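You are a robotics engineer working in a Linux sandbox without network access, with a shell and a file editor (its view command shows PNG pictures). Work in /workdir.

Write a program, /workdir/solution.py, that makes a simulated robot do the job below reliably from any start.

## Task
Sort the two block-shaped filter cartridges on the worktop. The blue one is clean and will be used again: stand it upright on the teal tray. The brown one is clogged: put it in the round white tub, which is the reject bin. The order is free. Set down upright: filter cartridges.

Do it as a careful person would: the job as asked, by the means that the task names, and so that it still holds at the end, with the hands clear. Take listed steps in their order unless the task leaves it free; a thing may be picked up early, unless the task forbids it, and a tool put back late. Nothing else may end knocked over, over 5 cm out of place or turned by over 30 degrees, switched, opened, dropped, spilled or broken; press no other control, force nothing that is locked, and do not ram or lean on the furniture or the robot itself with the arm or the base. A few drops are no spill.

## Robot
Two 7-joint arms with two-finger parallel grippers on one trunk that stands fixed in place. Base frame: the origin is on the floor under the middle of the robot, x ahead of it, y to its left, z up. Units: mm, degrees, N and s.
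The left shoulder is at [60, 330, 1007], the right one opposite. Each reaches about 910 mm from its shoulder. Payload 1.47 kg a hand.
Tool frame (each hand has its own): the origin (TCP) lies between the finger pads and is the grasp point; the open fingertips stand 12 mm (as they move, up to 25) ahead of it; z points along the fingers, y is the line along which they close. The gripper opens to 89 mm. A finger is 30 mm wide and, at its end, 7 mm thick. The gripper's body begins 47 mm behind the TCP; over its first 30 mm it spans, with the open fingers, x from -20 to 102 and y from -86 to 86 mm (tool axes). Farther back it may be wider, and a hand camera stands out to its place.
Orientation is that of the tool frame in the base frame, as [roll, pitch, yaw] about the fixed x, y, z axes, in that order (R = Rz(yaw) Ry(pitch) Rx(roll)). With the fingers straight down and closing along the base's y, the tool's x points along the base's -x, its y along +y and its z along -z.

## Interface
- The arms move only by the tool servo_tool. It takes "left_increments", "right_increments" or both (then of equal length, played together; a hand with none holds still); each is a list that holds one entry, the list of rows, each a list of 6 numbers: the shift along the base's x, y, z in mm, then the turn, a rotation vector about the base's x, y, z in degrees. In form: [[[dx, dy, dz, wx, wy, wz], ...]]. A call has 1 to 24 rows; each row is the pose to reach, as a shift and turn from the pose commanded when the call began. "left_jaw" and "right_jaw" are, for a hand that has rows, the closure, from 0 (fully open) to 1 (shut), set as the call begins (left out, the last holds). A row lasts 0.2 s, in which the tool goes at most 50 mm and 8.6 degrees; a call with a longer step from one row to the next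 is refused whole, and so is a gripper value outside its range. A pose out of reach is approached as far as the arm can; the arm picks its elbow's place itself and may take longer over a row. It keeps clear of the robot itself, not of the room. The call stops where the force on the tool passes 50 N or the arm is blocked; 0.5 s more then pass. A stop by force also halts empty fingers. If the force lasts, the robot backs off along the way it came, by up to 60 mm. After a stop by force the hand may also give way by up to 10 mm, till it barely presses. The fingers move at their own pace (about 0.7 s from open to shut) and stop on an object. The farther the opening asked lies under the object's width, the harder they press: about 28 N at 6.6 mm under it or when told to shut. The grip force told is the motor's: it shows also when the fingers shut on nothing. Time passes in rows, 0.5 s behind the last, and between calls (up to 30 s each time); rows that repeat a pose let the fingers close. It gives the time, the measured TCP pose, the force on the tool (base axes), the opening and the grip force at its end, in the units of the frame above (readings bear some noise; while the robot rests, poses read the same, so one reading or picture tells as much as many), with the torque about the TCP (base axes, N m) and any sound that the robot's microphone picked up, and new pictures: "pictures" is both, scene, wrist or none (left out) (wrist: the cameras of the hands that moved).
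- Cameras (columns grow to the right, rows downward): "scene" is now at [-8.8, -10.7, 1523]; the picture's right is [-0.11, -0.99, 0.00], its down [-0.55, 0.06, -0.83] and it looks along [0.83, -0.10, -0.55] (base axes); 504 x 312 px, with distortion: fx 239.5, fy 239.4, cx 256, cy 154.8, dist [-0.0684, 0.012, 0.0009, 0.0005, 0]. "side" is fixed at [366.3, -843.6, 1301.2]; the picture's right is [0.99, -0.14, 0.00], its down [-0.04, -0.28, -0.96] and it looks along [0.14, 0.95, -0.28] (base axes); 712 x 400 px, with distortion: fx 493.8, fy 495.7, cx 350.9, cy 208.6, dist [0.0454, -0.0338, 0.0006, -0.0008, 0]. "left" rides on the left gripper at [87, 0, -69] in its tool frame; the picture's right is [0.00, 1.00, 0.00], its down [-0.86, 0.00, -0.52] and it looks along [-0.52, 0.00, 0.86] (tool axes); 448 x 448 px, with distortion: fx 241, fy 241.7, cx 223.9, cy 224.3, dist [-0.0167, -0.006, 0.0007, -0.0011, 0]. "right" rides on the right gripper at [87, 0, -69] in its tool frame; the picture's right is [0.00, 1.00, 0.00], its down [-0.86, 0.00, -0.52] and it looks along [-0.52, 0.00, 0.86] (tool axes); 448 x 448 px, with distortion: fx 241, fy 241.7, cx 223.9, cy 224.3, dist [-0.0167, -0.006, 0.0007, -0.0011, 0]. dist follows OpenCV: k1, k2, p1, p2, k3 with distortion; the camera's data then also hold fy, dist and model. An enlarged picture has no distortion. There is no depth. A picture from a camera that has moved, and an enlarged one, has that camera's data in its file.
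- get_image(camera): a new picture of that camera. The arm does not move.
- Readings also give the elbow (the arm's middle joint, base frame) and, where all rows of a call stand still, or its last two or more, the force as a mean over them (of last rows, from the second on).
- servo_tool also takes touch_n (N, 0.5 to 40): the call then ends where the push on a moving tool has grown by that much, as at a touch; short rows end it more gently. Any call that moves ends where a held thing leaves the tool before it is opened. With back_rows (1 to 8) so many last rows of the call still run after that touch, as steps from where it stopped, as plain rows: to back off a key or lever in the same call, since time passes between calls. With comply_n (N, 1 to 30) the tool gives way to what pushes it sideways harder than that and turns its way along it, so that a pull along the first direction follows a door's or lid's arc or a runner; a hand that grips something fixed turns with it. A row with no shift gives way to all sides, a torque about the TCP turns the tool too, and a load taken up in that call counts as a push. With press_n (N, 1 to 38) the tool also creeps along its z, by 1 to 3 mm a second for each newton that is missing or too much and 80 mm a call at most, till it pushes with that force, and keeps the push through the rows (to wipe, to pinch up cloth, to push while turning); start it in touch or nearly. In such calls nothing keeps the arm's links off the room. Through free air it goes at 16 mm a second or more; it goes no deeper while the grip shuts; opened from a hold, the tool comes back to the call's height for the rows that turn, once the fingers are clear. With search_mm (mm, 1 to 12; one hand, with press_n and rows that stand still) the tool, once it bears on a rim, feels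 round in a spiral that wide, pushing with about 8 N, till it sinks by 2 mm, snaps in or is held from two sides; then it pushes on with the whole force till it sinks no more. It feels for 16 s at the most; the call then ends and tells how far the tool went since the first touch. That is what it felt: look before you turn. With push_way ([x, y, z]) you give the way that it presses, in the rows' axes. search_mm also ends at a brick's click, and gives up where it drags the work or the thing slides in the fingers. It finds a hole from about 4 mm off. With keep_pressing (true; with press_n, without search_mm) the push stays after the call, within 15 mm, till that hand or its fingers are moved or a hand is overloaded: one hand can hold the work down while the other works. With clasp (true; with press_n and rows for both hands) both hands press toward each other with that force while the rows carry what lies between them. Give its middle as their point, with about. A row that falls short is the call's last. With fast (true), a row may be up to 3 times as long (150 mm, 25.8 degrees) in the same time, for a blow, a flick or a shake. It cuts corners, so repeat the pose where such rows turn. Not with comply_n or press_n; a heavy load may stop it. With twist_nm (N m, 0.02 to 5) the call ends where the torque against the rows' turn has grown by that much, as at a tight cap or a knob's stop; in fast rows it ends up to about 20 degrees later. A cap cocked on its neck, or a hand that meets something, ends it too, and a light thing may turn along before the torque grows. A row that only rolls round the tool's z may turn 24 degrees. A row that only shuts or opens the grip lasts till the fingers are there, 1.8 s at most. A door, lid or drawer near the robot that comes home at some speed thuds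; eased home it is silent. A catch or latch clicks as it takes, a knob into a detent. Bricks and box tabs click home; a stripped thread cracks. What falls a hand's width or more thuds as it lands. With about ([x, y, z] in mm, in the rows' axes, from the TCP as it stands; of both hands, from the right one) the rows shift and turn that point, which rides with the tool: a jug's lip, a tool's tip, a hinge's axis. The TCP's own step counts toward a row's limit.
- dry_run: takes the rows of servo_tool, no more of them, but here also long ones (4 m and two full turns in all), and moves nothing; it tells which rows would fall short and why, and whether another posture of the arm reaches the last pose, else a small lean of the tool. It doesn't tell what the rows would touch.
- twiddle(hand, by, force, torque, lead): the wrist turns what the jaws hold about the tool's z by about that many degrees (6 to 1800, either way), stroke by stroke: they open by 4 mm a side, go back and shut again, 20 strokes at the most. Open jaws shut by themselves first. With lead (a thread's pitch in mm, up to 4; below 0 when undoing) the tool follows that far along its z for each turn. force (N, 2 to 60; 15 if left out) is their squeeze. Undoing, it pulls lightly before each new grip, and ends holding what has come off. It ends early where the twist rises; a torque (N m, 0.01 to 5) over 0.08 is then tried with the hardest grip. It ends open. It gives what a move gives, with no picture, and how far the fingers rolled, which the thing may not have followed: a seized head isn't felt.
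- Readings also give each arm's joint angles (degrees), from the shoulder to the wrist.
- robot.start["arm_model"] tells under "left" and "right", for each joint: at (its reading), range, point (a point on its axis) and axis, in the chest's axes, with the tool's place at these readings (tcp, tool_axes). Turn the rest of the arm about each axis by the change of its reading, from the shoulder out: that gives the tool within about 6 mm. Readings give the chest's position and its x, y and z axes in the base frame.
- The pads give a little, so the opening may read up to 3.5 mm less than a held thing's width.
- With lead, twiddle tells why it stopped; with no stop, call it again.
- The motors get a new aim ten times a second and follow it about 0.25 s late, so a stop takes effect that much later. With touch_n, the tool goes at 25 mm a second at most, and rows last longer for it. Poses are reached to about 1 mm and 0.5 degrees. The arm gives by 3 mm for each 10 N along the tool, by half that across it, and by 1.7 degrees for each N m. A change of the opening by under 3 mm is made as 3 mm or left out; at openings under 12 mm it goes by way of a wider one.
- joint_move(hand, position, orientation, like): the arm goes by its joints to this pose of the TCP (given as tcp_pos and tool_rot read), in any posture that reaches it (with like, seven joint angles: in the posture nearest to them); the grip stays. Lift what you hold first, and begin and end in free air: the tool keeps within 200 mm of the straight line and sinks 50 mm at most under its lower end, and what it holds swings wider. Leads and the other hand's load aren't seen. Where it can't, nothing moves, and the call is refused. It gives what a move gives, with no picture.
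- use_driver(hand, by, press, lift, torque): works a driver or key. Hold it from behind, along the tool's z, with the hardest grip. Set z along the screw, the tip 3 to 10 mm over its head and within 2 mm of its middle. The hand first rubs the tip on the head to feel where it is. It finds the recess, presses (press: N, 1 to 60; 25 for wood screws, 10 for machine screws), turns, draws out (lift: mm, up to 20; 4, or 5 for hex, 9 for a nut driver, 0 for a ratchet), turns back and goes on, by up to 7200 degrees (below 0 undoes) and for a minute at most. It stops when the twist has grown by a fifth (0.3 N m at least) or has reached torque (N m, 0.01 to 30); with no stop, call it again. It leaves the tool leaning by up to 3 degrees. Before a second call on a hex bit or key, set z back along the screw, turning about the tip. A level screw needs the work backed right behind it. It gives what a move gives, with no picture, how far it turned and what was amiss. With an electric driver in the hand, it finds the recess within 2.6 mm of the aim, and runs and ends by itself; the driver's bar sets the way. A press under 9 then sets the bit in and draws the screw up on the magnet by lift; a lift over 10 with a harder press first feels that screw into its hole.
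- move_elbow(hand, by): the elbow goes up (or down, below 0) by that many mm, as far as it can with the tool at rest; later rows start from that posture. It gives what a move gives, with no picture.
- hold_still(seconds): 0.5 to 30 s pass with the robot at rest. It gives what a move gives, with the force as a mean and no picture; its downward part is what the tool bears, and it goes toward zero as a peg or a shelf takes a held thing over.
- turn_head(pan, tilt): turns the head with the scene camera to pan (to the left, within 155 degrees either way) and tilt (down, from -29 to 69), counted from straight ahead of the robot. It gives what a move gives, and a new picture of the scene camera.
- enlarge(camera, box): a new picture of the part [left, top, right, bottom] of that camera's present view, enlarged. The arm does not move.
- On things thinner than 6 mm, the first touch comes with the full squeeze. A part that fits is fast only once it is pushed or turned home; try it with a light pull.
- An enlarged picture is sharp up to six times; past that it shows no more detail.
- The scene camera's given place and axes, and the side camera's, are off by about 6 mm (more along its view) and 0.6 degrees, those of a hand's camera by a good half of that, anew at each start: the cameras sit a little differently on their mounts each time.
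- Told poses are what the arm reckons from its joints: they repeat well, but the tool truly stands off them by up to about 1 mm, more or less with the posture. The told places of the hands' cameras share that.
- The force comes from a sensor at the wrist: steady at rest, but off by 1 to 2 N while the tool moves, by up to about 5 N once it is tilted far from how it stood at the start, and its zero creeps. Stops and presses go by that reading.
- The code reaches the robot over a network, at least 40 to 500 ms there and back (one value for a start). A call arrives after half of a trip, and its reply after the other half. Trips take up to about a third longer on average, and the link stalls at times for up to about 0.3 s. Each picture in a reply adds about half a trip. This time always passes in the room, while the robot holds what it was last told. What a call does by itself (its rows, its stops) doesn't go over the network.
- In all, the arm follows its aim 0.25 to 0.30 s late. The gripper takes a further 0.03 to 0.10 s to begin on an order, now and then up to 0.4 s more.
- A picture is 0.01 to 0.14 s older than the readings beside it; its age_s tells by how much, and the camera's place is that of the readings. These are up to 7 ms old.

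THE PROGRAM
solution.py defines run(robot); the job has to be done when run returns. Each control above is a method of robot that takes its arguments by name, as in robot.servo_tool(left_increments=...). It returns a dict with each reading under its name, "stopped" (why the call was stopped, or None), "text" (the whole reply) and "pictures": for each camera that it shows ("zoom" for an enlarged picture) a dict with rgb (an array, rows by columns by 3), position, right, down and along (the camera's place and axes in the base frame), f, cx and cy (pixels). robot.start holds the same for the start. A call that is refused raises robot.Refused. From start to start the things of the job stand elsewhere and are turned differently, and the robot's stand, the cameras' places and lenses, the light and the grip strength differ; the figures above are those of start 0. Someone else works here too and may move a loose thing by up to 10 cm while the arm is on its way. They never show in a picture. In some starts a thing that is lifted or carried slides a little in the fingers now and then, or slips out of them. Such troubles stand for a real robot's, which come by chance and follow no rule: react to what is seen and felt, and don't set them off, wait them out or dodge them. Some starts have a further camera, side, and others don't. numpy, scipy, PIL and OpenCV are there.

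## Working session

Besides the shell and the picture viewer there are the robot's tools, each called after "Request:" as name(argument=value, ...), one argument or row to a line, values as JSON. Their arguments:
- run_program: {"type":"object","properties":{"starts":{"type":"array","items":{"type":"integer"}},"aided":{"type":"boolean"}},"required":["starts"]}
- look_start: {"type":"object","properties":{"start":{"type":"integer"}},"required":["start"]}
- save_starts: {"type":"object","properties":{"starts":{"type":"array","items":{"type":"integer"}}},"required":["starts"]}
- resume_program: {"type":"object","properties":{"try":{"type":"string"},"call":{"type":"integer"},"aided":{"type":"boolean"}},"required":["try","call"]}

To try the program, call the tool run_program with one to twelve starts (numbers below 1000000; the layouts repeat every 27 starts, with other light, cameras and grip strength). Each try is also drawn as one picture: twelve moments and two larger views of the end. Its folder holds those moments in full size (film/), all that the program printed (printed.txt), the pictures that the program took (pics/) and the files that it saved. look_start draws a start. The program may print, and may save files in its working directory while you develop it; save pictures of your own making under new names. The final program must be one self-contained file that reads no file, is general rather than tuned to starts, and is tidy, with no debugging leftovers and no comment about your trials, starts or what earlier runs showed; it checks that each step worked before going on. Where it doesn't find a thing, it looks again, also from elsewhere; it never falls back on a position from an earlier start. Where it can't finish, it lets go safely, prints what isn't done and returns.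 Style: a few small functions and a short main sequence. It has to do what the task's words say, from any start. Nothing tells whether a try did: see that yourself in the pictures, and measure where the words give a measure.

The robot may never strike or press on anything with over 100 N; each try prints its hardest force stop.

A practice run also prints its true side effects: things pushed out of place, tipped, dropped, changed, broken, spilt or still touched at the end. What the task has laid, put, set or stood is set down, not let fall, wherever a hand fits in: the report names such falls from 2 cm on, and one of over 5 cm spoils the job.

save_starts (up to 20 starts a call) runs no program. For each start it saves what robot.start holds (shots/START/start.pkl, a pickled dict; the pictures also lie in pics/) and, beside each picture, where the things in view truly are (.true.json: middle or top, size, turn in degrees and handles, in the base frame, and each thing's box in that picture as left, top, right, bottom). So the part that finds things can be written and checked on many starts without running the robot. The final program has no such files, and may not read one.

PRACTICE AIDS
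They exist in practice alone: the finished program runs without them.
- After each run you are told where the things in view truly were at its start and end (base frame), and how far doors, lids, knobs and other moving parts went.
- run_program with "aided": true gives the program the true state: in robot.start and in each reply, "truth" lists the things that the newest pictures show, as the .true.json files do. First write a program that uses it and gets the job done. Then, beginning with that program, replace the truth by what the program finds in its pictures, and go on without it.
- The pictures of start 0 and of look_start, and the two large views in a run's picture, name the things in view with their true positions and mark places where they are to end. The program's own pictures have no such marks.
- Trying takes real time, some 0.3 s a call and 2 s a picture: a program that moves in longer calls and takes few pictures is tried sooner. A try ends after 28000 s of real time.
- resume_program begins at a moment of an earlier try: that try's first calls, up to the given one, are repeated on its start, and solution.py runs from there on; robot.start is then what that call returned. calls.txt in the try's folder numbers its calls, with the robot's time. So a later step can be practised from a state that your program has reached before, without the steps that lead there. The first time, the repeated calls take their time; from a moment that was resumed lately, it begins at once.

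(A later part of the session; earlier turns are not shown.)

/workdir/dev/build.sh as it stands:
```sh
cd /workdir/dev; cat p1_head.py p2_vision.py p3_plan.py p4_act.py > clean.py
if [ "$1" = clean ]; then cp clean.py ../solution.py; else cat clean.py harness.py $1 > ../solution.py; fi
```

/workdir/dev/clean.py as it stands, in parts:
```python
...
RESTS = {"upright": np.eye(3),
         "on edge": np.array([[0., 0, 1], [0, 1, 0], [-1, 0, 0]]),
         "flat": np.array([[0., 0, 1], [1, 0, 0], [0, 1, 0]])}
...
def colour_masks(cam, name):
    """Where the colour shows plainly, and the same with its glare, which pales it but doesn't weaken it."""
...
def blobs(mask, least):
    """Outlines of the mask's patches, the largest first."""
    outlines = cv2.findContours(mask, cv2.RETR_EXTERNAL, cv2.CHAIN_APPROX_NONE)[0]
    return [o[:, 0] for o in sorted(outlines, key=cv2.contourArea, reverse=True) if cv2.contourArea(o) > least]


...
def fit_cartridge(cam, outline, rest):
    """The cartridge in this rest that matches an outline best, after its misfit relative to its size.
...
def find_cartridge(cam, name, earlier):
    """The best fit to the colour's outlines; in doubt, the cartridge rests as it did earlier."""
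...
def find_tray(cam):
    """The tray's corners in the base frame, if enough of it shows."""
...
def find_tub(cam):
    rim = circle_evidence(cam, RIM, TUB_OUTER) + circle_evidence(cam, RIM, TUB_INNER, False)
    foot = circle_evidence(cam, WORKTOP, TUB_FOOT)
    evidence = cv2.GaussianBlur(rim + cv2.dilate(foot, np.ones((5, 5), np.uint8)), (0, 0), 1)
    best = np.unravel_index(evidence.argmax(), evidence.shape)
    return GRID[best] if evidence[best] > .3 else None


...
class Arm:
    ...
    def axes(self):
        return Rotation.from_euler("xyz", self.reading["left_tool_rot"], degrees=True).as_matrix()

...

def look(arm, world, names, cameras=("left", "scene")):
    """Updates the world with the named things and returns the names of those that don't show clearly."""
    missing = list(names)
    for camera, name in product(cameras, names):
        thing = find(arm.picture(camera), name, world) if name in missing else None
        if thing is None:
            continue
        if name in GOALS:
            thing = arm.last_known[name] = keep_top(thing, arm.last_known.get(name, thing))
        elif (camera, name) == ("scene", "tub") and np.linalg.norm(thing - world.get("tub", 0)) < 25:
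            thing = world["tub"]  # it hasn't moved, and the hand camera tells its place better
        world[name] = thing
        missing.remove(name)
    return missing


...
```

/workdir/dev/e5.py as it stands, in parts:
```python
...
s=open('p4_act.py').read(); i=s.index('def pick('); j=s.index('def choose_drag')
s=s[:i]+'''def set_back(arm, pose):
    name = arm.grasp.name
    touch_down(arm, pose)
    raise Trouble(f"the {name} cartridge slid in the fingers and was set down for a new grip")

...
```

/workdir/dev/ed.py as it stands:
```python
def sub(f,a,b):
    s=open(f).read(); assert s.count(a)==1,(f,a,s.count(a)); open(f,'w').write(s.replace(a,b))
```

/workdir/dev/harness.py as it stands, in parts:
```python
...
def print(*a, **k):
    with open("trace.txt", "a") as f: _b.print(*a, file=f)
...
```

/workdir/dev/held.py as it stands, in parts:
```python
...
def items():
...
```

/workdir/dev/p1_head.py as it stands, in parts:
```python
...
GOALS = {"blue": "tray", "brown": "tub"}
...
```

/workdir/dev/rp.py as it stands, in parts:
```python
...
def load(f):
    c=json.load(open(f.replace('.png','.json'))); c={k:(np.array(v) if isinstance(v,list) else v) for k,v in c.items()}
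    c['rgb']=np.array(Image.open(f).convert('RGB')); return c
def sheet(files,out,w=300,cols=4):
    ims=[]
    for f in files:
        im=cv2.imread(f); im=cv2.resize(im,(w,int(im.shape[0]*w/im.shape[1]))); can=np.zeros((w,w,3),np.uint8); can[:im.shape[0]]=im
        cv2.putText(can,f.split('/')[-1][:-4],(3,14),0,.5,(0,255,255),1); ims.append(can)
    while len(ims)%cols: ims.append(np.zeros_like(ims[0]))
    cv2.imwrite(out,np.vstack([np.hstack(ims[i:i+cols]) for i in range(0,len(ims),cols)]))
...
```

View /workdir/runs/024_start134/film.png

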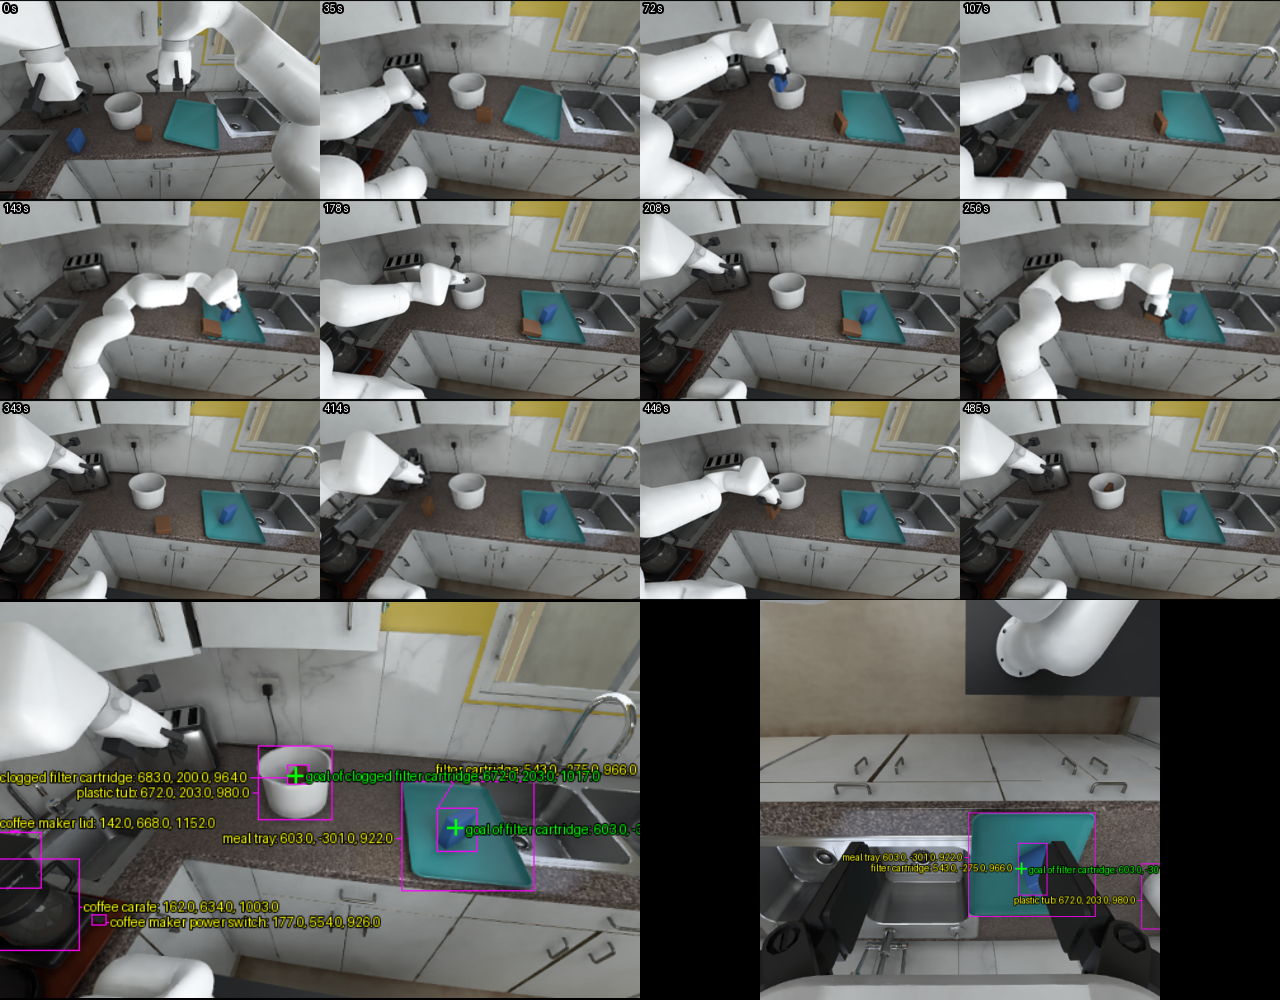

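```bash
cd /workdir/dev; export OMP_NUM_THREADS=1; cat > /tmp/s.py <<'E'
exec(open('rp.py').read().split("if __name__")[0])
R='../runs/024_start134/pics/'
for f in sorted(glob.glob(R+'*_left.png')+glob.glob(R+'*_scene.png')):
    c=load(f); t=find_tray(c); n=f.split('/')[-1][:-4]
    if 'scene' in n and t is None: continue
    print(n[:5],*((c['position'].round().astype(int),) if 'left' in n else ()), '' if t is None else f'tray{t.mean(0).round().astype(int)}',end=' | ')
E
python /tmp/s.py
```

```text
000_l [ 213  250 1350]  | 000_s tray[ 650 -233] | 002_s tray[ 649 -234] | 016_l [ 436  399 1347]  | 017_s tray[ 649 -234] | 021_l [ 508  419 1183]  | 022_s tray[ 649 -234] | 025_l [ 511  420 1142]  | 029_l [ 518  420 1076]  | 031_l [ 514  419 1112]  | 033_l [ 514  419 1125]  | 034_s tray[ 649 -234] | 036_l [ 529  326 1126]  | 038_l [ 544  236 1126]  | 041_l [ 557  144 1126]  | 043_l [ 568   53 1126]  | 045_l [ 581  -38 1126]  | 048_l [ 592 -130 1125]  | 051_l [ 603 -220 1125]  | 052_s tray[ 618 -305] | 054_l [ 594 -210 1192] tray[ 600 -307] | 056_l [ 585 -201 1256] tray[ 600 -308] | 059_l [ 594 -104 1254] tray[ 600 -309] | 061_l [ 601   -4 1253]  | 063_l [ 610   96 1250]  | 066_l [ 617  199 1248]  | 068_l [ 620  302 1246]  | 070_l [ 626  408 1242]  | 073_l [ 626  407 1182]  | 075_l [ 626  408 1121]  | 081_l [ 627  409 1184]  | 085_l [ 437  399 1347]  | 086_s tray[ 619 -305] | 092_l [ 578  400 1198]  | 096_l [ 585  401 1156]  | 100_l [ 596  403 1090]  | 102_l [ 590  403 1125]  | 104_l [ 552  397 1196]  | 106_l [ 512  393 1266]  | 108_s tray[ 619 -305] | 110_l [ 491  389 1260]  | 112_l [ 501  291 1241]  | 115_l [ 511  191 1226]  | 117_l [ 520   92 1208]  | 119_l [ 528   -7 1192]  | 122_l [ 536 -105 1174]  | 124_l [ 542 -202 1158] tray[ 601 -308] | 126_l [ 547 -299 1141] tray[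 602 -304] | 128_l [ 561 -298 1140] tray[ 601 -304] | 134_l [ 546 -283 1198] tray[ 601 -304] | 141_l [ 437  400 1348]  | 142_s tray[ 619 -305] | 148_l [ 477  420 1133]  | 149_s tray[ 619 -305] | 153_l [ 436  400 1348]  | 154_s tray[ 619 -305] | 158_l [ 510  280 1309]  | 159_s tray[ 619 -305] | 162_l [ 587  217 1226]  | 163_s tray[ 619 -305] | 166_l [ 520   50 1308] tray[ 601 -315] | 173_l [ 448 -216 1180]  | 174_s tray[ 619 -305] | 177_l [ 451 -233 1076]  | 185_l [ 436  400 1349]  | 186_s tray[ 619 -305] | 189_l [ 512  280 1308]  | 190_s tray[ 619 -305] | 193_l [ 589  217 1225]  | 194_s tray[ 619 -305] | 197_l [ 519   49 1309] tray[ 602 -313] | 204_l [ 447 -215 1182]  | 205_s tray[ 619 -305] | 208_l [ 452 -234 1076]  | 212_l [ 452 -229 1013]  | 214_l [ 453 -229 1037]  | 216_l [ 453 -229 1052]  | 218_l [ 453 -229 1066]  | 220_l [ 478 -210 1068]  | 222_l [ 503 -184 1067]  | 224_l [ 522 -152 1068]  | 227_l [ 537 -115 1067]  | 229_l [ 546  -76 1068]  | 231_l [ 549  -34 1067]  | 233_l [ 544    6 1067]  | 235_l [ 532   44 1067]  | 237_l [ 517   77 1068]  | 240_l [ 495  106 1067]  | 242_l [ 474  126 1068]  | 244_l [ 449  140 1067]  | 246_l [ 450  140 1050]  | 248_l [ 462   92 1050]  | 250_l [ 486   98 1051]  | 252_l [ 509   98 1050]  | 255_l [ 532   93 1050]  | 257_l [ 549   80 1051]  | 259_l [ 562   65 1050]  | 261_l [ 569   47 1050]  | 263_l [ 569   28 1050]  | 265_l [ 564    9 1049]  | 267_l [ 551   -6 1051]  | 270_l [ 534  -19 1050]  | 272_l [ 512  -25 1050]  | 274_l [ 490  -24 1051]  | 276_l [ 466  -18 1050]  | 278_l [ 444   -5 1050]  | 280_l [ 425   14 1049]  | 282_l [ 412   39 1051]  | 285_l [ 404   65 1050]  | 291_l [ 404   65 1164]  | 301_l [ 437  399 1348]  | 302_s tray[ 619 -305] | 309_l [ 440   70 1198]  | 310_s tray[ 619 -305] | 313_l [ 446   73 1110]  | 316_l [ 459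   76 1040]  | 318_l [ 452   74 1075]  | 320_l [ 452   74 1141]  | 323_l [ 480  132 1131]  | 325_l [ 501  193 1118]  | 327_l [ 514  259 1102]  | 329_l [ 519  320 1083]  | 331_l [ 518  379 1061]  | 333_l [ 512  431 1040]  | 335_l [ 504  476 1018]  | 337_l [497 510 997]  | 339_l [ 497  520 1000]  | 345_l [ 495  521 1055] tray[ 550 -308] | 358_l [ 437  401 1347]  | 359_s tray[ 619 -305] | 364_l [ 562  414 1186]  | 365_s tray[ 619 -305] | 368_l [ 567  415 1142]  | 371_l [ 573  417 1075]  | 373_l [ 569  416 1112]  | 375_l [ 554  321 1116]  | 377_l [ 539  227 1120]  | 378_s tray[ 619 -305] | 380_l [ 539  228 1129]  | 382_l [ 539  227 1197]  | 384_l [ 540  227 1266]  | 386_l [ 569  221 1279]  | 388_l [ 598  214 1286]  | 390_l [ 624  209 1288]  | 392_l [ 663  204 1215]  | 394_l [ 702  195 1138]  | 401_l [ 690  199 1206]  | 405_l [ 437  400 1348]  | 406_s tray[ 619 -305] | 
```

```bash
cd /workdir/dev; export OMP_NUM_THREADS=1; cat > /tmp/s.py <<'E'
exec(open('rp.py').read().split("if __name__")[0])
R='../runs/024_start134/pics/'
fs=[R+f+'.png' for f in '016_left 022_scene 034_scene 036_left 038_left 041_left 043_left 045_left 048_left 051_left 052_scene 056_left'.split()]
sheet(fs,'/tmp/a.png',w=280)
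for f in '000_scene 002_scene 016_left 017_scene 022_scene 034_scene 038_left 041_left 052_scene'.split():
    c=load(R+f+'.png'); k=find_cartridge(c,'brown',None); print(f,c['along'].round(2)*100,k and (k.rest,k.centre.round(),np.degrees(np.arctan2(k.axes[0,1],-k.axes[1,1])).round()),find_tub(c))
E
python /tmp/s.py
```

```text
000_scene [ 83.  -3. -55.] ('upright', array([504.,  76., 960.]), np.float64(-92.0)) [684. 204.]
002_scene [ 76.  11. -64.] ('upright', array([504.,  76., 960.]), np.float64(-90.0)) [684. 204.]
016_left [ 10.   0. -99.] ('on edge', array([341., 410., 952.]), np.float64(-178.0)) [670. 198.]
017_scene [ 76.  11. -64.] ('upright', array([504.,  76., 960.]), np.float64(-89.0)) [684. 204.]
022_scene [ 76.  11. -64.] ('upright', array([504.,  76., 960.]), np.float64(91.0)) [684. 206.]
034_scene [ 76.  11. -64.] ('upright', array([504.,  76., 960.]), np.float64(-89.0)) [684. 204.]
038_left [-27.   6. -96.] None None
041_left [-26.  10. -96.] None None
052_scene [ 76.  11. -64.] ('upright', array([ 474., -116.,  960.]), np.float64(-159.0)) None
```

View /tmp/a.png

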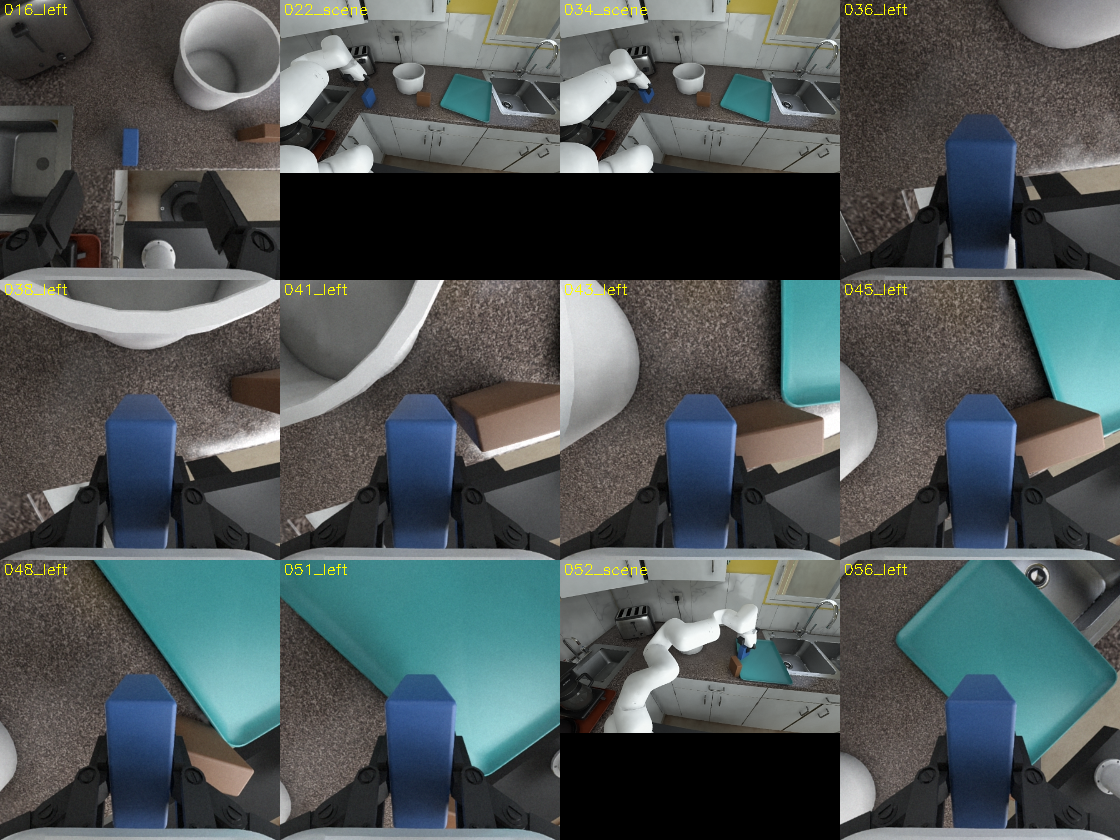

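```bash
cd /workdir/dev; export OMP_NUM_THREADS=1; cat > fp.py <<'E'
import sys,pickle,glob
from multiprocessing import Pool
exec(open('p1_head.py').read()+open('p2_vision.py').read()+open('p3_plan.py').read())
def one(f):
    out=[];seen=set();o=88
    for i,r in enumerate(pickle.load(open(f,'rb'))):
        for c,cam in r['pictures'].items():
            if c not in('left','scene') or c=='left' and cam['position'][2]<1290: continue
            for n in GOALS:
                k=r['known'].get(n)
                if not k or k[0][2]>970: continue
                key=(c,n,tuple((cam['position']/25).round()),tuple(np.round(np.array(k[0])/5)),i//12 if c=='scene' else 0)
                if key in seen: continue
                seen.add(key); b=find_cartridge(cam,n,None)
                out.append((f[8:-8],i,c,n,n in r['now'],None if b is None else (b.rest,b.centre.round().tolist()),k[0],None if b is None else round(np.linalg.norm(b.centre[:2]-k[0][:2]))))
    return out
if __name__=='__main__':
    R=sum(Pool(2).map(one,sorted(sum((glob.glob(f'../runs/{p}*/log.pkl') for p in sys.argv[1].split(',')),[]))),[])
    for c in('left','scene'):
        for n in GOALS:
            S=[r for r in R if r[2]==c and r[3]==n]; print(c,n,len(S),'found',sum(r[5] is not None for r in S),'false',sum(r[5] is not None and r[7]>35 for r in S))
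    for r in R:
        if r[5] and r[7]>35: print(*r)
E
time python fp.py 011,012,014,015,016,021,022 | cut -c1-150 | head -50
python - <<'E'
import glob,re
for f in sorted(glob.glob('/workdir/runs/0[12]*/trace.txt')):
    cur=None;grip=False
    for l in open(f):
        m=re.match(r'\s+plan (\w+)->',l)
        if m: cur=m[1]
        m=re.match(r'\s+TRUTH (\w+) (.*)',l)
        if m and cur and m[1]!=cur and not re.search(r'96[4-7]\.0\]',m[2]): print(f[14:-10],'during',cur,m[1],m[2])
E
```

```text
left blue 198 found 84 false 0
left brown 201 found 95 false 0
scene blue 275 found 268 false 1
scene brown 299 found 174 false 0
015_start40 56 scene blue True ('upright', [424.0, 72.0, 960.0]) [467.0, 80.0, 927.0] 44
010_start1 during blue tub ([704.0, 439.0, 980.0], -7.0, 0)
011_start1 during brown blue ([474.0, 481.0, 960.0], 55.0, 0)
011_start1 during brown blue ([486.0, 502.0, 960.0], 44.0, 0)
012_start23 during brown tub ([691.0, 274.0, 980.0], -93.0, 0)
012_start23 during brown tub ([724.0, 194.0, 1001.0], -97.0, 15)
012_start23 during brown tub ([722.0, 193.0, 1003.0], -97.0, 16)
012_start23 during brown tub ([700.0, 196.0, 1005.0], -79.0, 17)
012_start23 during brown tub ([680.0, 178.0, 980.0], -72.0, 0)
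012_start27 during brown tub ([782.0, 337.0, 980.0], 86.0, 0)
012_start32 during brown tub ([733.0, 291.0, 980.0], 59.0, 0)
012_start39 during brown tub ([663.0, 215.0, 980.0], 20.0, 0)
014_start40 during brown tub ([805.0, 275.0, 980.0], -89.0, 0)
014_start43 during brown tub ([833.0, 214.0, 980.0], 99.0, 0)
014_start48 during brown tray ([649.0, -247.0, 922.0], -96.0, 1)
014_start48 during brown tray ([649.0, -247.0, 922.0], -96.0, 0)
015_start24 during blue tray ([744.0, -190.0, 920.0], -3.0, 0)
015_start24 during blue tray ([746.0, -210.0, 920.0], 0.0, 0)
015_start24 during blue tray ([745.0, -215.0, 920.0], 0.0, 0)
015_start24 during brown tub ([869.0, 151.0, 980.0], 95.0, 0)
015_start40 during blue tray ([598.0, -210.0, 920.0], -4.0, 0)
017_start1 during brown blue ([380.0, 538.0, 927.0], 89.0, 90)
017_start39 during blue brown ([33.0, 290.0, 38.0], 174.0, 63)
017_start57 during brown tub ([757.0, 232.0, 980.0], -59.0, 0)
017_start59 during brown tub ([717.0, 301.0, 980.0], 59.0, 0)
real	1m56.026s
user	3m37.068s
sys	0m2.809s
```

```bash
cd /workdir/dev; export OMP_NUM_THREADS=1; mkdir -p old/v15; cp p?_*.py clean.py old/v15/; cat > /tmp/e.py <<'E'
from ed import sub
sub('p4_act.py','''def look(arm, world, names, cameras=("left", "scene")):
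''','''def is_contradicted(arm, name, cartridge):
    """Whether a cartridge that the hand camera makes out from afar shows elsewhere to the scene camera."""
    far = np.linalg.norm(cartridge.centre - arm.pose[:3]) > 220
    other = find_cartridge(arm.picture("scene"), name, cartridge) if far else None
    return other is not None and np.linalg.norm(other.centre - cartridge.centre) > 80


def look(arm, world, names, cameras=("left", "scene")):
''')
sub('p4_act.py','''        if thing is None:
            continue
''','''        if thing is None or camera == "left" and name in GOALS and is_contradicted(arm, name, thing):
            continue
''')
E
PYTHONPATH=. python /tmp/e.py; sh build.sh clean; cat > /tmp/t.py <<'E'
exec(open('rp.py').read().split("if __name__")[0]); exec(open('clean.py').read())
R='../runs/024_start134/pics/'
class A:
    pose=np.array([410.,400,1240,0,37]); last_known={}
    P={'left':load(R+'016_left.png'),'scene':load(R+'017_scene.png')}
    def picture(s,c): return s.P[c]
w={'placed':set()}; print(look(A(),w,['tub','tray','blue','brown'])); print({n:(w[n].rest,w[n].centre.round()) for n in GOALS})
c=A.P['left']
for m in colour_masks(c,'brown'):
    for o in blobs(m,80)[:3]: print(cv2.contourArea(o),o.mean(0).round(),[round(float(fit_cartridge(c,o,r)[0]),3) for r in RESTS])
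E
python /tmp/t.py; cat ../runs/024_start135/printed.txt; python rp.py 024_start135 brown 120 175 | cut -c1-110 | head -24
```

```text
[]
{'blue': ('upright', array([457., 421., 960.])), 'brown': ('upright', array([504.,  76., 960.]))}
1677.5 [416. 214.] [0.058, 0.092, 0.141]
137.5 [210. 285.] [0.578, 0.934, 0.823]
104.0 [210. 304.] [0.673, 1.077, 0.993]
1818.5 [139. 400.] [inf, inf, inf]
1817.0 [416. 214.] [0.052, 0.089, 0.128]
1324.0 [216. 316.] [0.032, 0.025, 0.207]
Starting over: the blue cartridge slid in the fingers and was set down for a new grip.
Starting over: stopped in row 5 (left hand): the held thing left the tool; the commanded pose is now the measured one.
Starting over: the brown cartridge slipped out of the fingers.
123_ [ 631.  331. 1152.]  | A7050 in1 0.005 up [597.  330.1] | A7424 in1 0.002 up [596.8 329.6]
127_ [ 640.  330. 1087.]  | A19552 in1 0.018 up [597.3 329.6] | A20164 in1 0.018 up [597.7 329.4] | A4082 in0 
129_ [ 635.  330. 1121.]  | A19416 in1 0.045 up [583.8 330.4] | A20256 in1 0.046 up [583.9 330.3] | A2810 in1 
131_ [ 639.  333. 1129.]  | A19326 in1 0.056 up [584.4 332.1] | A20102 in1 0.056 up [584.8 332. ] | A1995 in0 
133_ [ 639.  334. 1193.]  | A19020 in1 0.100 up [548.8 332.4] | A19914 in1 0.098 up [548.6 332.9] | A1779 in1 
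136_ [ 639.  333. 1255.]  | A15239 in1 0.137 up [524.3 336.3] | A16925 in1 0.129 up [512.9 327.1] | A1838 in1 
138_ [ 639.  334. 1264.]  | A15076 in1 0.138 up [522.9 335.5] | A16758 in1 0.135 up [510.4 330.2] | A1998 in1 
140_ [ 668.  334. 1273.]  | A16706 in1 0.148 up [622.3 335.5] | A18609 in1 0.143 up [608.1 328.7] | A2232 in1 
142_ [ 697.  334. 1275.]  | A17362 in1 0.146 up [710.2 330.5] | A18864 in1 0.145 up [702.4 331.7] | A2434 in1 
145_ [ 724.  334. 1272.]  | A16304 in1 0.144 up [808.9 330.3] | A16506 in1 0.144 up [809.1 330.1] | A562 in1 0
147_ [ 765.  335. 1234.]  | A15212 in1 0.125 up [777.4 332.3] | A16285 in1 0.122 up [776.7 330.7] | A1372 in1 
149_ [ 804.  336. 1189.]  | A14359 in1 0.105 up [774.1 335.8] | A16077 in1 0.096 up [771.4 332.4] | A578 in1 0
151_ [ 843.  337. 1140.]  | A13589 in1 0.067 up [784.5 337.1] | A15229 in1 0.057 up [779.4 333.2]
157_ [ 809.  338. 1205.]  | A4680 in1 0.005 up [799.4 335.4] | A4744 in1 0.004 up [799.4 335.2]
164_ [ 439.  401. 1348.]  | A1120 in0 0.099 up [818.  322.3] | A94 in1 0.751 up [388.6 424. ] | A1151 in0 0.09
173_ [ 573.  279. 1206.]  | A1690 in0 0.145 up [769.6 335.6] | A1879 in0 0.121 up [771.1 331.6] | A1364 in1 0.
```

Request:
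run_program(
  starts=[134,136,137,138,139,140,141,142,143,144,145,161],
)

```text
start 134: the program ran to its end; ended at 165 s after 118 calls; force stops 0; side effects: none; picture: runs/025_start134/film.png
truly, at the start (base frame, mm): filter cartridge middle [458.0, 423.0, 960.0], turned -1.0 degrees; meal tray middle [632.0, -231.0, 922.0], turned -18.0 degrees; clogged filter cartridge middle [496.0, 75.0, 960.0], turned -92.0 degrees; plastic tub middle [672.0, 203.0, 980.0], turned -65.0 degrees
truly, at the end (base frame, mm): filter cartridge middle [542.0, -175.0, 966.0], turned -46.0 degrees; meal tray middle [632.0, -231.0, 922.0], turned -19.0 degrees; clogged filter cartridge middle [684.0, 198.0, 964.0], turned 168.0 degrees; plastic tub middle [672.0, 203.0, 980.0], turned -65.0 degrees; two-handled beaker middle [701.0, 566.0, 1416.0], turned -45.0 degrees; coffee maker lid middle [142.0, 668.0, 1152.0], turned to -0.0 degrees (shut 0.0, open 88.0); coffee maker power switch middle [177.0, 554.0, 926.0], turned to -0.0 degrees (shut 0.0, open 50.0); coffee carafe middle [162.0, 634.0, 1003.0], turned 0.0 degrees
truly, parts that move: coffee maker lid turns from 0 (shut) to 88 (open) degrees: -0 at the start, -0 to -0 on the way, -0 at the end; coffee maker power switch turns from 0 (shut) to 50 (open) degrees: -0 at the start, -0 to -0 on the way, -0 at the end; crockery cupboard cutlery drawer slides from 0 (shut) to 440 (open) mm: 0 at the start, 0 to 0 on the way, 0 at the end; toaster browning dial turns from 0 (shut) to 250 (open) degrees: 100 at the start, 100 to 100 on the way, 100 at the end; toaster cancel button slides from 0 (shut) to 2 (open) mm: -0 at the start, -0 to -0 on the way, -0 at the end

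start 136: the program ran to its end; ended at 213 s after 128 calls; force stops 0; side effects: none; picture: runs/025_start136/film.png
truly, at the start (base frame, mm): filter cartridge middle [475.0, 478.0, 960.0], turned 57.0 degrees; meal tray middle [661.0, -27.0, 920.0], turned 26.0 degrees; clogged filter cartridge middle [507.0, 303.0, 960.0], turned -39.0 degrees; plastic tub middle [700.0, 440.0, 980.0], turned -6.0 degrees
truly, at the end (base frame, mm): filter cartridge middle [661.0, -28.0, 965.0], turned -31.0 degrees; meal tray middle [661.0, -27.0, 920.0], turned 26.0 degrees; clogged filter cartridge middle [719.0, 443.0, 964.0], turned 10.0 degrees; plastic tub middle [700.0, 440.0, 980.0], turned -6.0 degrees
truly, parts that move: toaster browning dial turns from 0 (shut) to 250 (open) degrees: 100 at the start, 100 to 100 on the way, 100 at the end; crockery cupboard cutlery drawer slides from 0 (shut) to 440 (open) mm: 0 at the start, 0 to 0 on the way, 0 at the end; toaster cancel button slides from 0 (shut) to 2 (open) mm: -0 at the start, -0 to -0 on the way, -0 at the end; toaster lever slides from 0 (shut) to 76 (open) mm: -0 at the start, -0 to -0 on the way, -0 at the end
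Starting over: the brown cartridge slid in the fingers and was set down for a new grip.

start 137: the program ran to its end; ended at 1103 s after 773 calls; force stops 0; side effects: filter cartridge tipped; picture: runs/025_start137/film.png
truly, at the start (base frame, mm): filter cartridge middle [622.0, 307.0, 960.0], turned -78.0 degrees; meal tray middle [585.0, -102.0, 920.0], turned -145.0 degrees; clogged filter cartridge middle [471.0, 220.0, 960.0], turned 53.0 degrees; plastic tub middle [770.0, 371.0, 980.0], turned 0.0 degrees
truly, at the end (base frame, mm): filter cartridge middle [549.0, 122.0, 938.0], turned 166.0 degrees; meal tray middle [585.0, -102.0, 920.0], turned -145.0 degrees; clogged filter cartridge middle [787.0, 372.0, 964.0], turned 3.0 degrees; plastic tub middle [770.0, 371.0, 980.0], turned 0.0 degrees; crockery cupboard cutlery drawer middle [642.0, 25.0, 749.0], slid to 0.0 (shut 0.0, open 440.0)
truly, parts that move: coffee maker lid turns from 0 (shut) to 88 (open) degrees: -0 at the start, -0 to -0 on the way, -0 at the end; coffee maker power switch turns from 0 (shut) to 50 (open) degrees: -0 at the start, -0 to -0 on the way, -0 at the end; crockery cupboard cutlery drawer slides from 0 (shut) to 440 (open) mm: 0 at the start, 0 to 0 on the way, 0 at the end; toaster browning dial turns from 0 (shut) to 250 (open) degrees: 100 at the start, 100 to 100 on the way, 100 at the end; toaster cancel button slides from 0 (shut) to 2 (open) mm: -0 at the start, -0 to -0 on the way, -0 at the end; toaster lever slides from 0 (shut) to 76 (open) mm: -0 at the start, -0 to -0 on the way, -0 at the end
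Starting over: the brown cartridge slid in the fingers and was set down for a new grip.
Starting over: the brown cartridge slid in the fingers and was set down for a new grip.
Starting over: the brown cartridge slid in the fingers and was set down for a new grip.
Starting over: the brown cartridge slid in the fingers and was set down for a new grip.
Starting over: the blue cartridge isn't as it was seen.
Starting over: the fingers missed the blue cartridge.
Starting over: the blue cartridge isn't under the hand.
Starting over: the blue cartridge isn't under the hand.
Starting over: the blue cartridge isn't under the hand.
Starting over: the blue cartridge isn't under the hand.
Starting over: the blue cartridge isn't under the hand.
Starting over: the blue cartridge isn't under the hand.
Starting over: the blue cartridge isn't under the hand.
Starting over: the blue cartridge isn't under the hand.
Starting over: the blue cartridge isn't under the hand.
Starting over: the blue cartridge isn't under the hand.
Starting over: the blue cartridge isn't under the hand.
Starting over: the blue cartridge isn't under the hand.
Starting over: the blue cartridge isn't under the hand.
Starting over: the blue cartridge isn't under the hand.
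Starting over: the blue cartridge isn't under the hand.
Starting over: the blue cartridge isn't under the hand.
Starting over: the blue cartridge isn't under the hand.
Starting over: the blue cartridge isn't under the hand.
Starting over: the blue cartridge isn't under the hand.
Starting over: the blue cartridge isn't under the hand.
Starting over: the blue cartridge isn't under the hand.
Not done: the blue cartridge wasn't seen standing upright at its place, the tray.

start 138: the program ran to its end; ended at 146 s after 108 calls; force stops 0; side effects: none; picture: runs/025_start138/film.png
truly, at the start (base frame, mm): filter cartridge middle [405.0, 167.0, 960.0], turned 15.0 degrees; meal tray middle [463.0, -154.0, 920.0], turned 84.0 degrees; clogged filter cartridge middle [552.0, 334.0, 960.0], turned 57.0 degrees; plastic tub middle [752.0, 234.0, 980.0], turned -60.0 degrees
truly, at the end (base frame, mm): filter cartridge middle [461.0, -152.0, 965.0], turned -50.0 degrees; meal tray middle [463.0, -154.0, 920.0], turned 84.0 degrees; clogged filter cartridge middle [769.0, 230.0, 964.0], turned -8.0 degrees; plastic tub middle [752.0, 234.0, 980.0], turned -60.0 degrees; two-handled beaker middle [601.0, 616.0, 1416.0], turned -45.0 degrees; two-handled beaker middle [655.0, 671.0, 1416.0], turned -45.0 degrees
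truly, parts that move: crockery cupboard cutlery drawer slides from 0 (shut) to 440 (open) mm: 0 at the start, 0 to 0 on the way, 0 at the end; toaster browning dial turns from 0 (shut) to 250 (open) degrees: 100 at the start, 100 to 100 on the way, 100 at the end; toaster cancel button slides from 0 (shut) to 2 (open) mm: -0 at the start, -0 to -0 on the way, -0 at the end

start 139: the program ran to its end; ended at 243 s after 147 calls; force stops 0; side effects: none; picture: runs/025_start139/film.png
truly, at the start (base frame, mm): filter cartridge middle [553.0, 415.0, 960.0], turned 145.0 degrees; meal tray middle [734.0, 54.0, 920.0], turned 1.0 degrees; clogged filter cartridge middle [388.0, 199.0, 960.0], turned 140.0 degrees; plastic tub middle [720.0, 393.0, 980.0], turned 0.0 degrees
truly, at the end (base frame, mm): filter cartridge middle [736.0, 52.0, 965.0], turned 158.0 degrees; meal tray middle [734.0, 54.0, 920.0], turned 1.0 degrees; clogged filter cartridge middle [742.0, 394.0, 964.0], turned -175.0 degrees; plastic tub middle [720.0, 393.0, 980.0], turned 0.0 degrees; two-handled beaker middle [651.0, 616.0, 1416.0], turned -45.0 degrees
truly, parts that move: toaster browning dial turns from 0 (shut) to 250 (open) degrees: 100 at the start, 100 to 100 on the way, 100 at the end; toaster cancel button slides from 0 (shut) to 2 (open) mm: -0 at the start, -0 to -0 on the way, -0 at the end; toaster lever slides from 0 (shut) to 76 (open) mm: -0 at the start, -0 to -0 on the way, -0 at the end; coffee maker power switch turns from 0 (shut) to 50 (open) degrees: -0 at the start, -0 to -0 on the way, -0 at the end; crockery cupboard cutlery drawer slides from 0 (shut) to 440 (open) mm: 0 at the start, 0 to 0 on the way, 0 at the end
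Starting over: stopped in row 4 (left hand): the held thing left the tool; the commanded pose is now the measured one.
Starting over: the brown cartridge slid in the fingers and was set down for a new grip.

start 140: the program ran to its end; ended at 171 s after 126 calls; force stops 0; side effects: none; picture: runs/025_start140/film.png
truly, at the start (base frame, mm): filter cartridge middle [393.0, 361.0, 960.0], turned -56.0 degrees; meal tray middle [622.0, -134.0, 920.0], turned 19.0 degrees; clogged filter cartridge middle [521.0, 380.0, 960.0], turned 73.0 degrees; plastic tub middle [721.0, 298.0, 980.0], turned 58.0 degrees
truly, at the end (base frame, mm): filter cartridge middle [625.0, -132.0, 965.0], turned 141.0 degrees; meal tray middle [622.0, -134.0, 920.0], turned 19.0 degrees; clogged filter cartridge middle [739.0, 299.0, 964.0], turned -3.0 degrees; plastic tub middle [721.0, 298.0, 980.0], turned 58.0 degrees; two-handled beaker middle [651.0, 616.0, 1416.0], turned -45.0 degrees
truly, parts that move: coffee maker power switch turns from 0 (shut) to 50 (open) degrees: -0 at the start, -0 to -0 on the way, -0 at the end; toaster browning dial turns from 0 (shut) to 250 (open) degrees: 100 at the start, 100 to 100 on the way, 100 at the end; crockery cupboard cutlery drawer slides from 0 (shut) to 440 (open) mm: 0 at the start, 0 to 0 on the way, 0 at the end; toaster cancel button slides from 0 (shut) to 2 (open) mm: -0 at the start, -0 to -0 on the way, -0 at the end

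start 141: the program ran to its end; ended at 159 s after 116 calls; force stops 0; side effects: none; picture: runs/025_start141/film.png
truly, at the start (base frame, mm): filter cartridge middle [537.0, 326.0, 960.0], turned 129.0 degrees; meal tray middle [650.0, -226.0, 922.0], turned 90.0 degrees; clogged filter cartridge middle [517.0, 208.0, 960.0], turned -83.0 degrees; plastic tub middle [774.0, 199.0, 980.0], turned -18.0 degrees
truly, at the end (base frame, mm): filter cartridge middle [621.0, -229.0, 967.0], turned 135.0 degrees; meal tray middle [650.0, -226.0, 922.0], turned 90.0 degrees; clogged filter cartridge middle [795.0, 194.0, 964.0], turned -10.0 degrees; plastic tub middle [774.0, 199.0, 980.0], turned -18.0 degrees; two-handled beaker middle [651.0, 566.0, 1416.0], turned -45.0 degrees; coffee maker lid middle [92.0, 668.0, 1152.0], turned to -0.0 degrees (shut 0.0, open 88.0); mug middle [290.0, 808.0, 1399.0], turned 68.0 degrees; coffee maker power switch middle [127.0, 554.0, 926.0], turned to -0.0 degrees (shut 0.0, open 50.0)
truly, parts that move: coffee maker lid turns from 0 (shut) to 88 (open) degrees: -0 at the start, -0 to -0 on the way, -0 at the end; coffee maker power switch turns from 0 (shut) to 50 (open) degrees: -0 at the start, -0 to -0 on the way, -0 at the end; toaster browning dial turns from 0 (shut) to 250 (open) degrees: 100 at the start, 100 to 100 on the way, 100 at the end; crockery cupboard cutlery drawer slides from 0 (shut) to 440 (open) mm: 0 at the start, 0 to 0 on the way, 0 at the end; toaster cancel button slides from 0 (shut) to 2 (open) mm: -0 at the start, -0 to -0 on the way, -0 at the end; toaster lever slides from 0 (shut) to 76 (open) mm: -0 at the start, -0 to -0 on the way, -0 at the end

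start 142: the program ran to its end; ended at 305 s after 183 calls; force stops 0; side effects: none; picture: runs/025_start142/film.png
truly, at the start (base frame, mm): filter cartridge middle [429.0, 420.0, 960.0], turned -88.0 degrees; meal tray middle [627.0, -203.0, 920.0], turned 178.0 degrees; clogged filter cartridge middle [413.0, 251.0, 960.0], turned 3.0 degrees; plastic tub middle [709.0, 187.0, 980.0], turned 141.0 degrees
truly, at the end (base frame, mm): filter cartridge middle [627.0, -202.0, 965.0], turned -43.0 degrees; meal tray middle [627.0, -203.0, 920.0], turned 178.0 degrees; clogged filter cartridge middle [717.0, 184.0, 964.0], turned -12.0 degrees; plastic tub middle [709.0, 187.0, 980.0], turned 141.0 degrees; two-handled beaker middle [651.0, 566.0, 1416.0], turned -45.0 degrees; coffee maker lid middle [92.0, 668.0, 1152.0], turned to -0.0 degrees (shut 0.0, open 88.0); mug middle [290.0, 808.0, 1399.0], turned 68.0 degrees; coffee maker power switch middle [127.0, 554.0, 926.0], turned to -0.0 degrees (shut 0.0, open 50.0)
truly, parts that move: coffee maker lid turns from 0 (shut) to 88 (open) degrees: -0 at the start, -0 to -0 on the way, -0 at the end; coffee maker power switch turns from 0 (shut) to 50 (open) degrees: -0 at the start, -0 to -0 on the way, -0 at the end; crockery cupboard cutlery drawer slides from 0 (shut) to 440 (open) mm: 0 at the start, 0 to 0 on the way, 0 at the end; toaster browning dial turns from 0 (shut) to 250 (open) degrees: 100 at the start, 100 to 100 on the way, 100 at the end; toaster cancel button slides from 0 (shut) to 2 (open) mm: -0 at the start, -0 to -0 on the way, -0 at the end; toaster lever slides from 0 (shut) to 76 (open) mm: -0 at the start, -0 to -0 on the way, -0 at the end; hand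 sink cold tap turns from 0 (shut) to 120 (open) degrees: 0 at the start, 0 to 0 on the way, 0 at the end
Starting over: the brown cartridge slid in the fingers and was set down for a new grip.
Starting over: there is no clear way to the tub.
Starting over: the brown cartridge slid in the fingers and was set down for a new grip.

start 143: the program ran to its end; ended at 259 s after 171 calls; force stops 0; side effects: none; picture: runs/025_start143/film.png
truly, at the start (base frame, mm): filter cartridge middle [343.0, 483.0, 960.0], turned -143.0 degrees; meal tray middle [677.0, -171.0, 922.0], turned -92.0 degrees; clogged filter cartridge middle [511.0, 308.0, 960.0], turned -109.0 degrees; plastic tub middle [715.0, 449.0, 980.0], turned 87.0 degrees
truly, at the end (base frame, mm): filter cartridge middle [647.0, -173.0, 967.0], turned 140.0 degrees; meal tray middle [677.0, -171.0, 922.0], turned -92.0 degrees; clogged filter cartridge middle [728.0, 448.0, 964.0], turned -170.0 degrees; plastic tub middle [715.0, 449.0, 980.0], turned 87.0 degrees
truly, parts that move: toaster browning dial turns from 0 (shut) to 250 (open) degrees: 100 at the start, 100 to 100 on the way, 100 at the end; crockery cupboard cutlery drawer slides from 0 (shut) to 440 (open) mm: 0 at the start, 0 to 0 on the way, 0 at the end; toaster lever slides from 0 (shut) to 76 (open) mm: -0 at the start, -0 to -0 on the way, -0 at the end; toaster cancel button slides from 0 (shut) to 2 (open) mm: -0 at the start, -0 to -0 on the way, -0 at the end; coffee maker power switch turns from 0 (shut) to 50 (open) degrees: -0 at the start, -0 to -0 on the way, -0 at the end; coffee maker lid turns from 0 (shut) to 88 (open) degrees: -0 at the start, -0 to -0 on the way, -0 at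 the end
Starting over: the brown cartridge slid in the fingers and was set down for a new grip.
Starting over: the blue cartridge slid in the fingers and was set down for a new grip.

start 144: the program ran to its end; ended at 157 s after 112 calls; force stops 0; side effects: none; picture: runs/025_start144/film.png
truly, at the start (base frame, mm): filter cartridge middle [398.0, 291.0, 960.0], turned -3.0 degrees; meal tray middle [642.0, -243.0, 922.0], turned -78.0 degrees; clogged filter cartridge middle [412.0, 114.0, 960.0], turned -92.0 degrees; plastic tub middle [726.0, 361.0, 980.0], turned 118.0 degrees
truly, at the end (base frame, mm): filter cartridge middle [587.0, -156.0, 966.0], turned -42.0 degrees; meal tray middle [642.0, -243.0, 922.0], turned -78.0 degrees; clogged filter cartridge middle [732.0, 360.0, 964.0], turned 2.0 degrees; plastic tub middle [726.0, 361.0, 980.0], turned 118.0 degrees; coffee maker lid middle [92.0, 668.0, 1152.0], turned to -0.0 degrees (shut 0.0, open 88.0); coffee maker power switch middle [127.0, 554.0, 926.0], turned to -0.0 degrees (shut 0.0, open 50.0); toaster browning dial middle [666.0, 628.0, 948.0], turned to 100.0 degrees (shut 0.0, open 250.0)
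truly, parts that move: coffee maker lid turns from 0 (shut) to 88 (open) degrees: -0 at the start, -0 to -0 on the way, -0 at the end; coffee maker power switch turns from 0 (shut) to 50 (open) degrees: -0 at the start, -0 to -0 on the way, -0 at the end; toaster browning dial turns from 0 (shut) to 250 (open) degrees: 100 at the start, 100 to 100 on the way, 100 at the end; crockery cupboard cutlery drawer slides from 0 (shut) to 440 (open) mm: 0 at the start, 0 to 0 on the way, 0 at the end; toaster lever slides from 0 (shut) to 76 (open) mm: -0 at the start, -0 to -0 on the way, -0 at the end

start 145: the program ran to its end; ended at 816 s after 532 calls; force stops 0; side effects: none; picture: runs/025_start145/film.png
truly, at the start (base frame, mm): filter cartridge middle [474.0, 365.0, 960.0], turned 89.0 degrees; meal tray middle [580.0, -107.0, 920.0], turned 56.0 degrees; clogged filter cartridge middle [346.0, 450.0, 960.0], turned 137.0 degrees; plastic tub middle [635.0, 361.0, 980.0], turned 91.0 degrees
truly, at the end (base frame, mm): filter cartridge middle [583.0, -107.0, 965.0], turned -40.0 degrees; meal tray middle [580.0, -107.0, 920.0], turned 56.0 degrees; clogged filter cartridge middle [647.0, 363.0, 964.0], turned 3.0 degrees; plastic tub middle [636.0, 361.0, 980.0], turned 91.0 degrees
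truly, parts that move: toaster browning dial turns from 0 (shut) to 250 (open) degrees: 100 at the start, 100 to 100 on the way, 100 at the end; coffee maker power switch turns from 0 (shut) to 50 (open) degrees: -0 at the start, -0 to -0 on the way, -0 at the end; toaster cancel button slides from 0 (shut) to 2 (open) mm: -0 at the start, -0 to -0 on the way, -0 at the end; crockery cupboard cutlery drawer slides from 0 (shut) to 440 (open) mm: 0 at the start, 0 to 0 on the way, 0 at the end; toaster lever slides from 0 (shut) to 76 (open) mm: -0 at the start, -0 to -0 on the way, -0 at the end
Starting over: stopped in row 4 (left hand): the held thing left the tool; the commanded pose is now the measured one.
Starting over: the brown cartridge slipped out of the fingers.
Starting over: the brown cartridge slid in the fingers and was set down for a new grip.
Starting over: the brown cartridge slipped out of the fingers.
Starting over: stopped in row 7 (left hand): the held thing left the tool; the commanded pose is now the measured one.
Starting over: the brown cartridge isn't under the hand.
Starting over: the blue cartridge slipped out of the fingers.

start 161: the program ran to its end; ended at 243 s after 137 calls; force stops 0; side effects: none; picture: runs/025_start161/film.png
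truly, at the start (base frame, mm): filter cartridge middle [458.0, 423.0, 960.0], turned -1.0 degrees; meal tray middle [632.0, -231.0, 922.0], turned -18.0 degrees; clogged filter cartridge middle [496.0, 75.0, 960.0], turned -92.0 degrees; plastic tub middle [672.0, 203.0, 980.0], turned -65.0 degrees
truly, at the end (base frame, mm): filter cartridge middle [581.0, -188.0, 966.0], turned -45.0 degrees; meal tray middle [632.0, -231.0, 922.0], turned -18.0 degrees; clogged filter cartridge middle [680.0, 199.0, 964.0], turned -12.0 degrees; plastic tub middle [672.0, 203.0, 980.0], turned -65.0 degrees; two-handled beaker middle [701.0, 566.0, 1416.0], turned -45.0 degrees; coffee maker power switch middle [177.0, 554.0, 926.0], turned to -0.0 degrees (shut 0.0, open 50.0); coffee carafe middle [162.0, 634.0, 1003.0], turned 0.0 degrees; mug middle [340.0, 808.0, 1399.0], turned 68.0 degrees; two-handled beaker middle [755.0, 621.0, 1416.0], turned -45.0 degrees
truly, parts that move: coffee maker power switch turns from 0 (shut) to 50 (open) degrees: -0 at the start, -0 to -0 on the way, -0 at the end; crockery cupboard cutlery drawer slides from 0 (shut) to 440 (open) mm: 0 at the start, 0 to 0 on the way, 0 at the end; toaster browning dial turns from 0 (shut) to 250 (open) degrees: 100 at the start, 100 to 100 on the way, 100 at the end; toaster cancel button slides from 0 (shut) to 2 (open) mm: -0 at the start, -0 to -0 on the way, -0 at the end
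Starting over: the brown cartridge slid in the fingers and was set down for a new grip.
```

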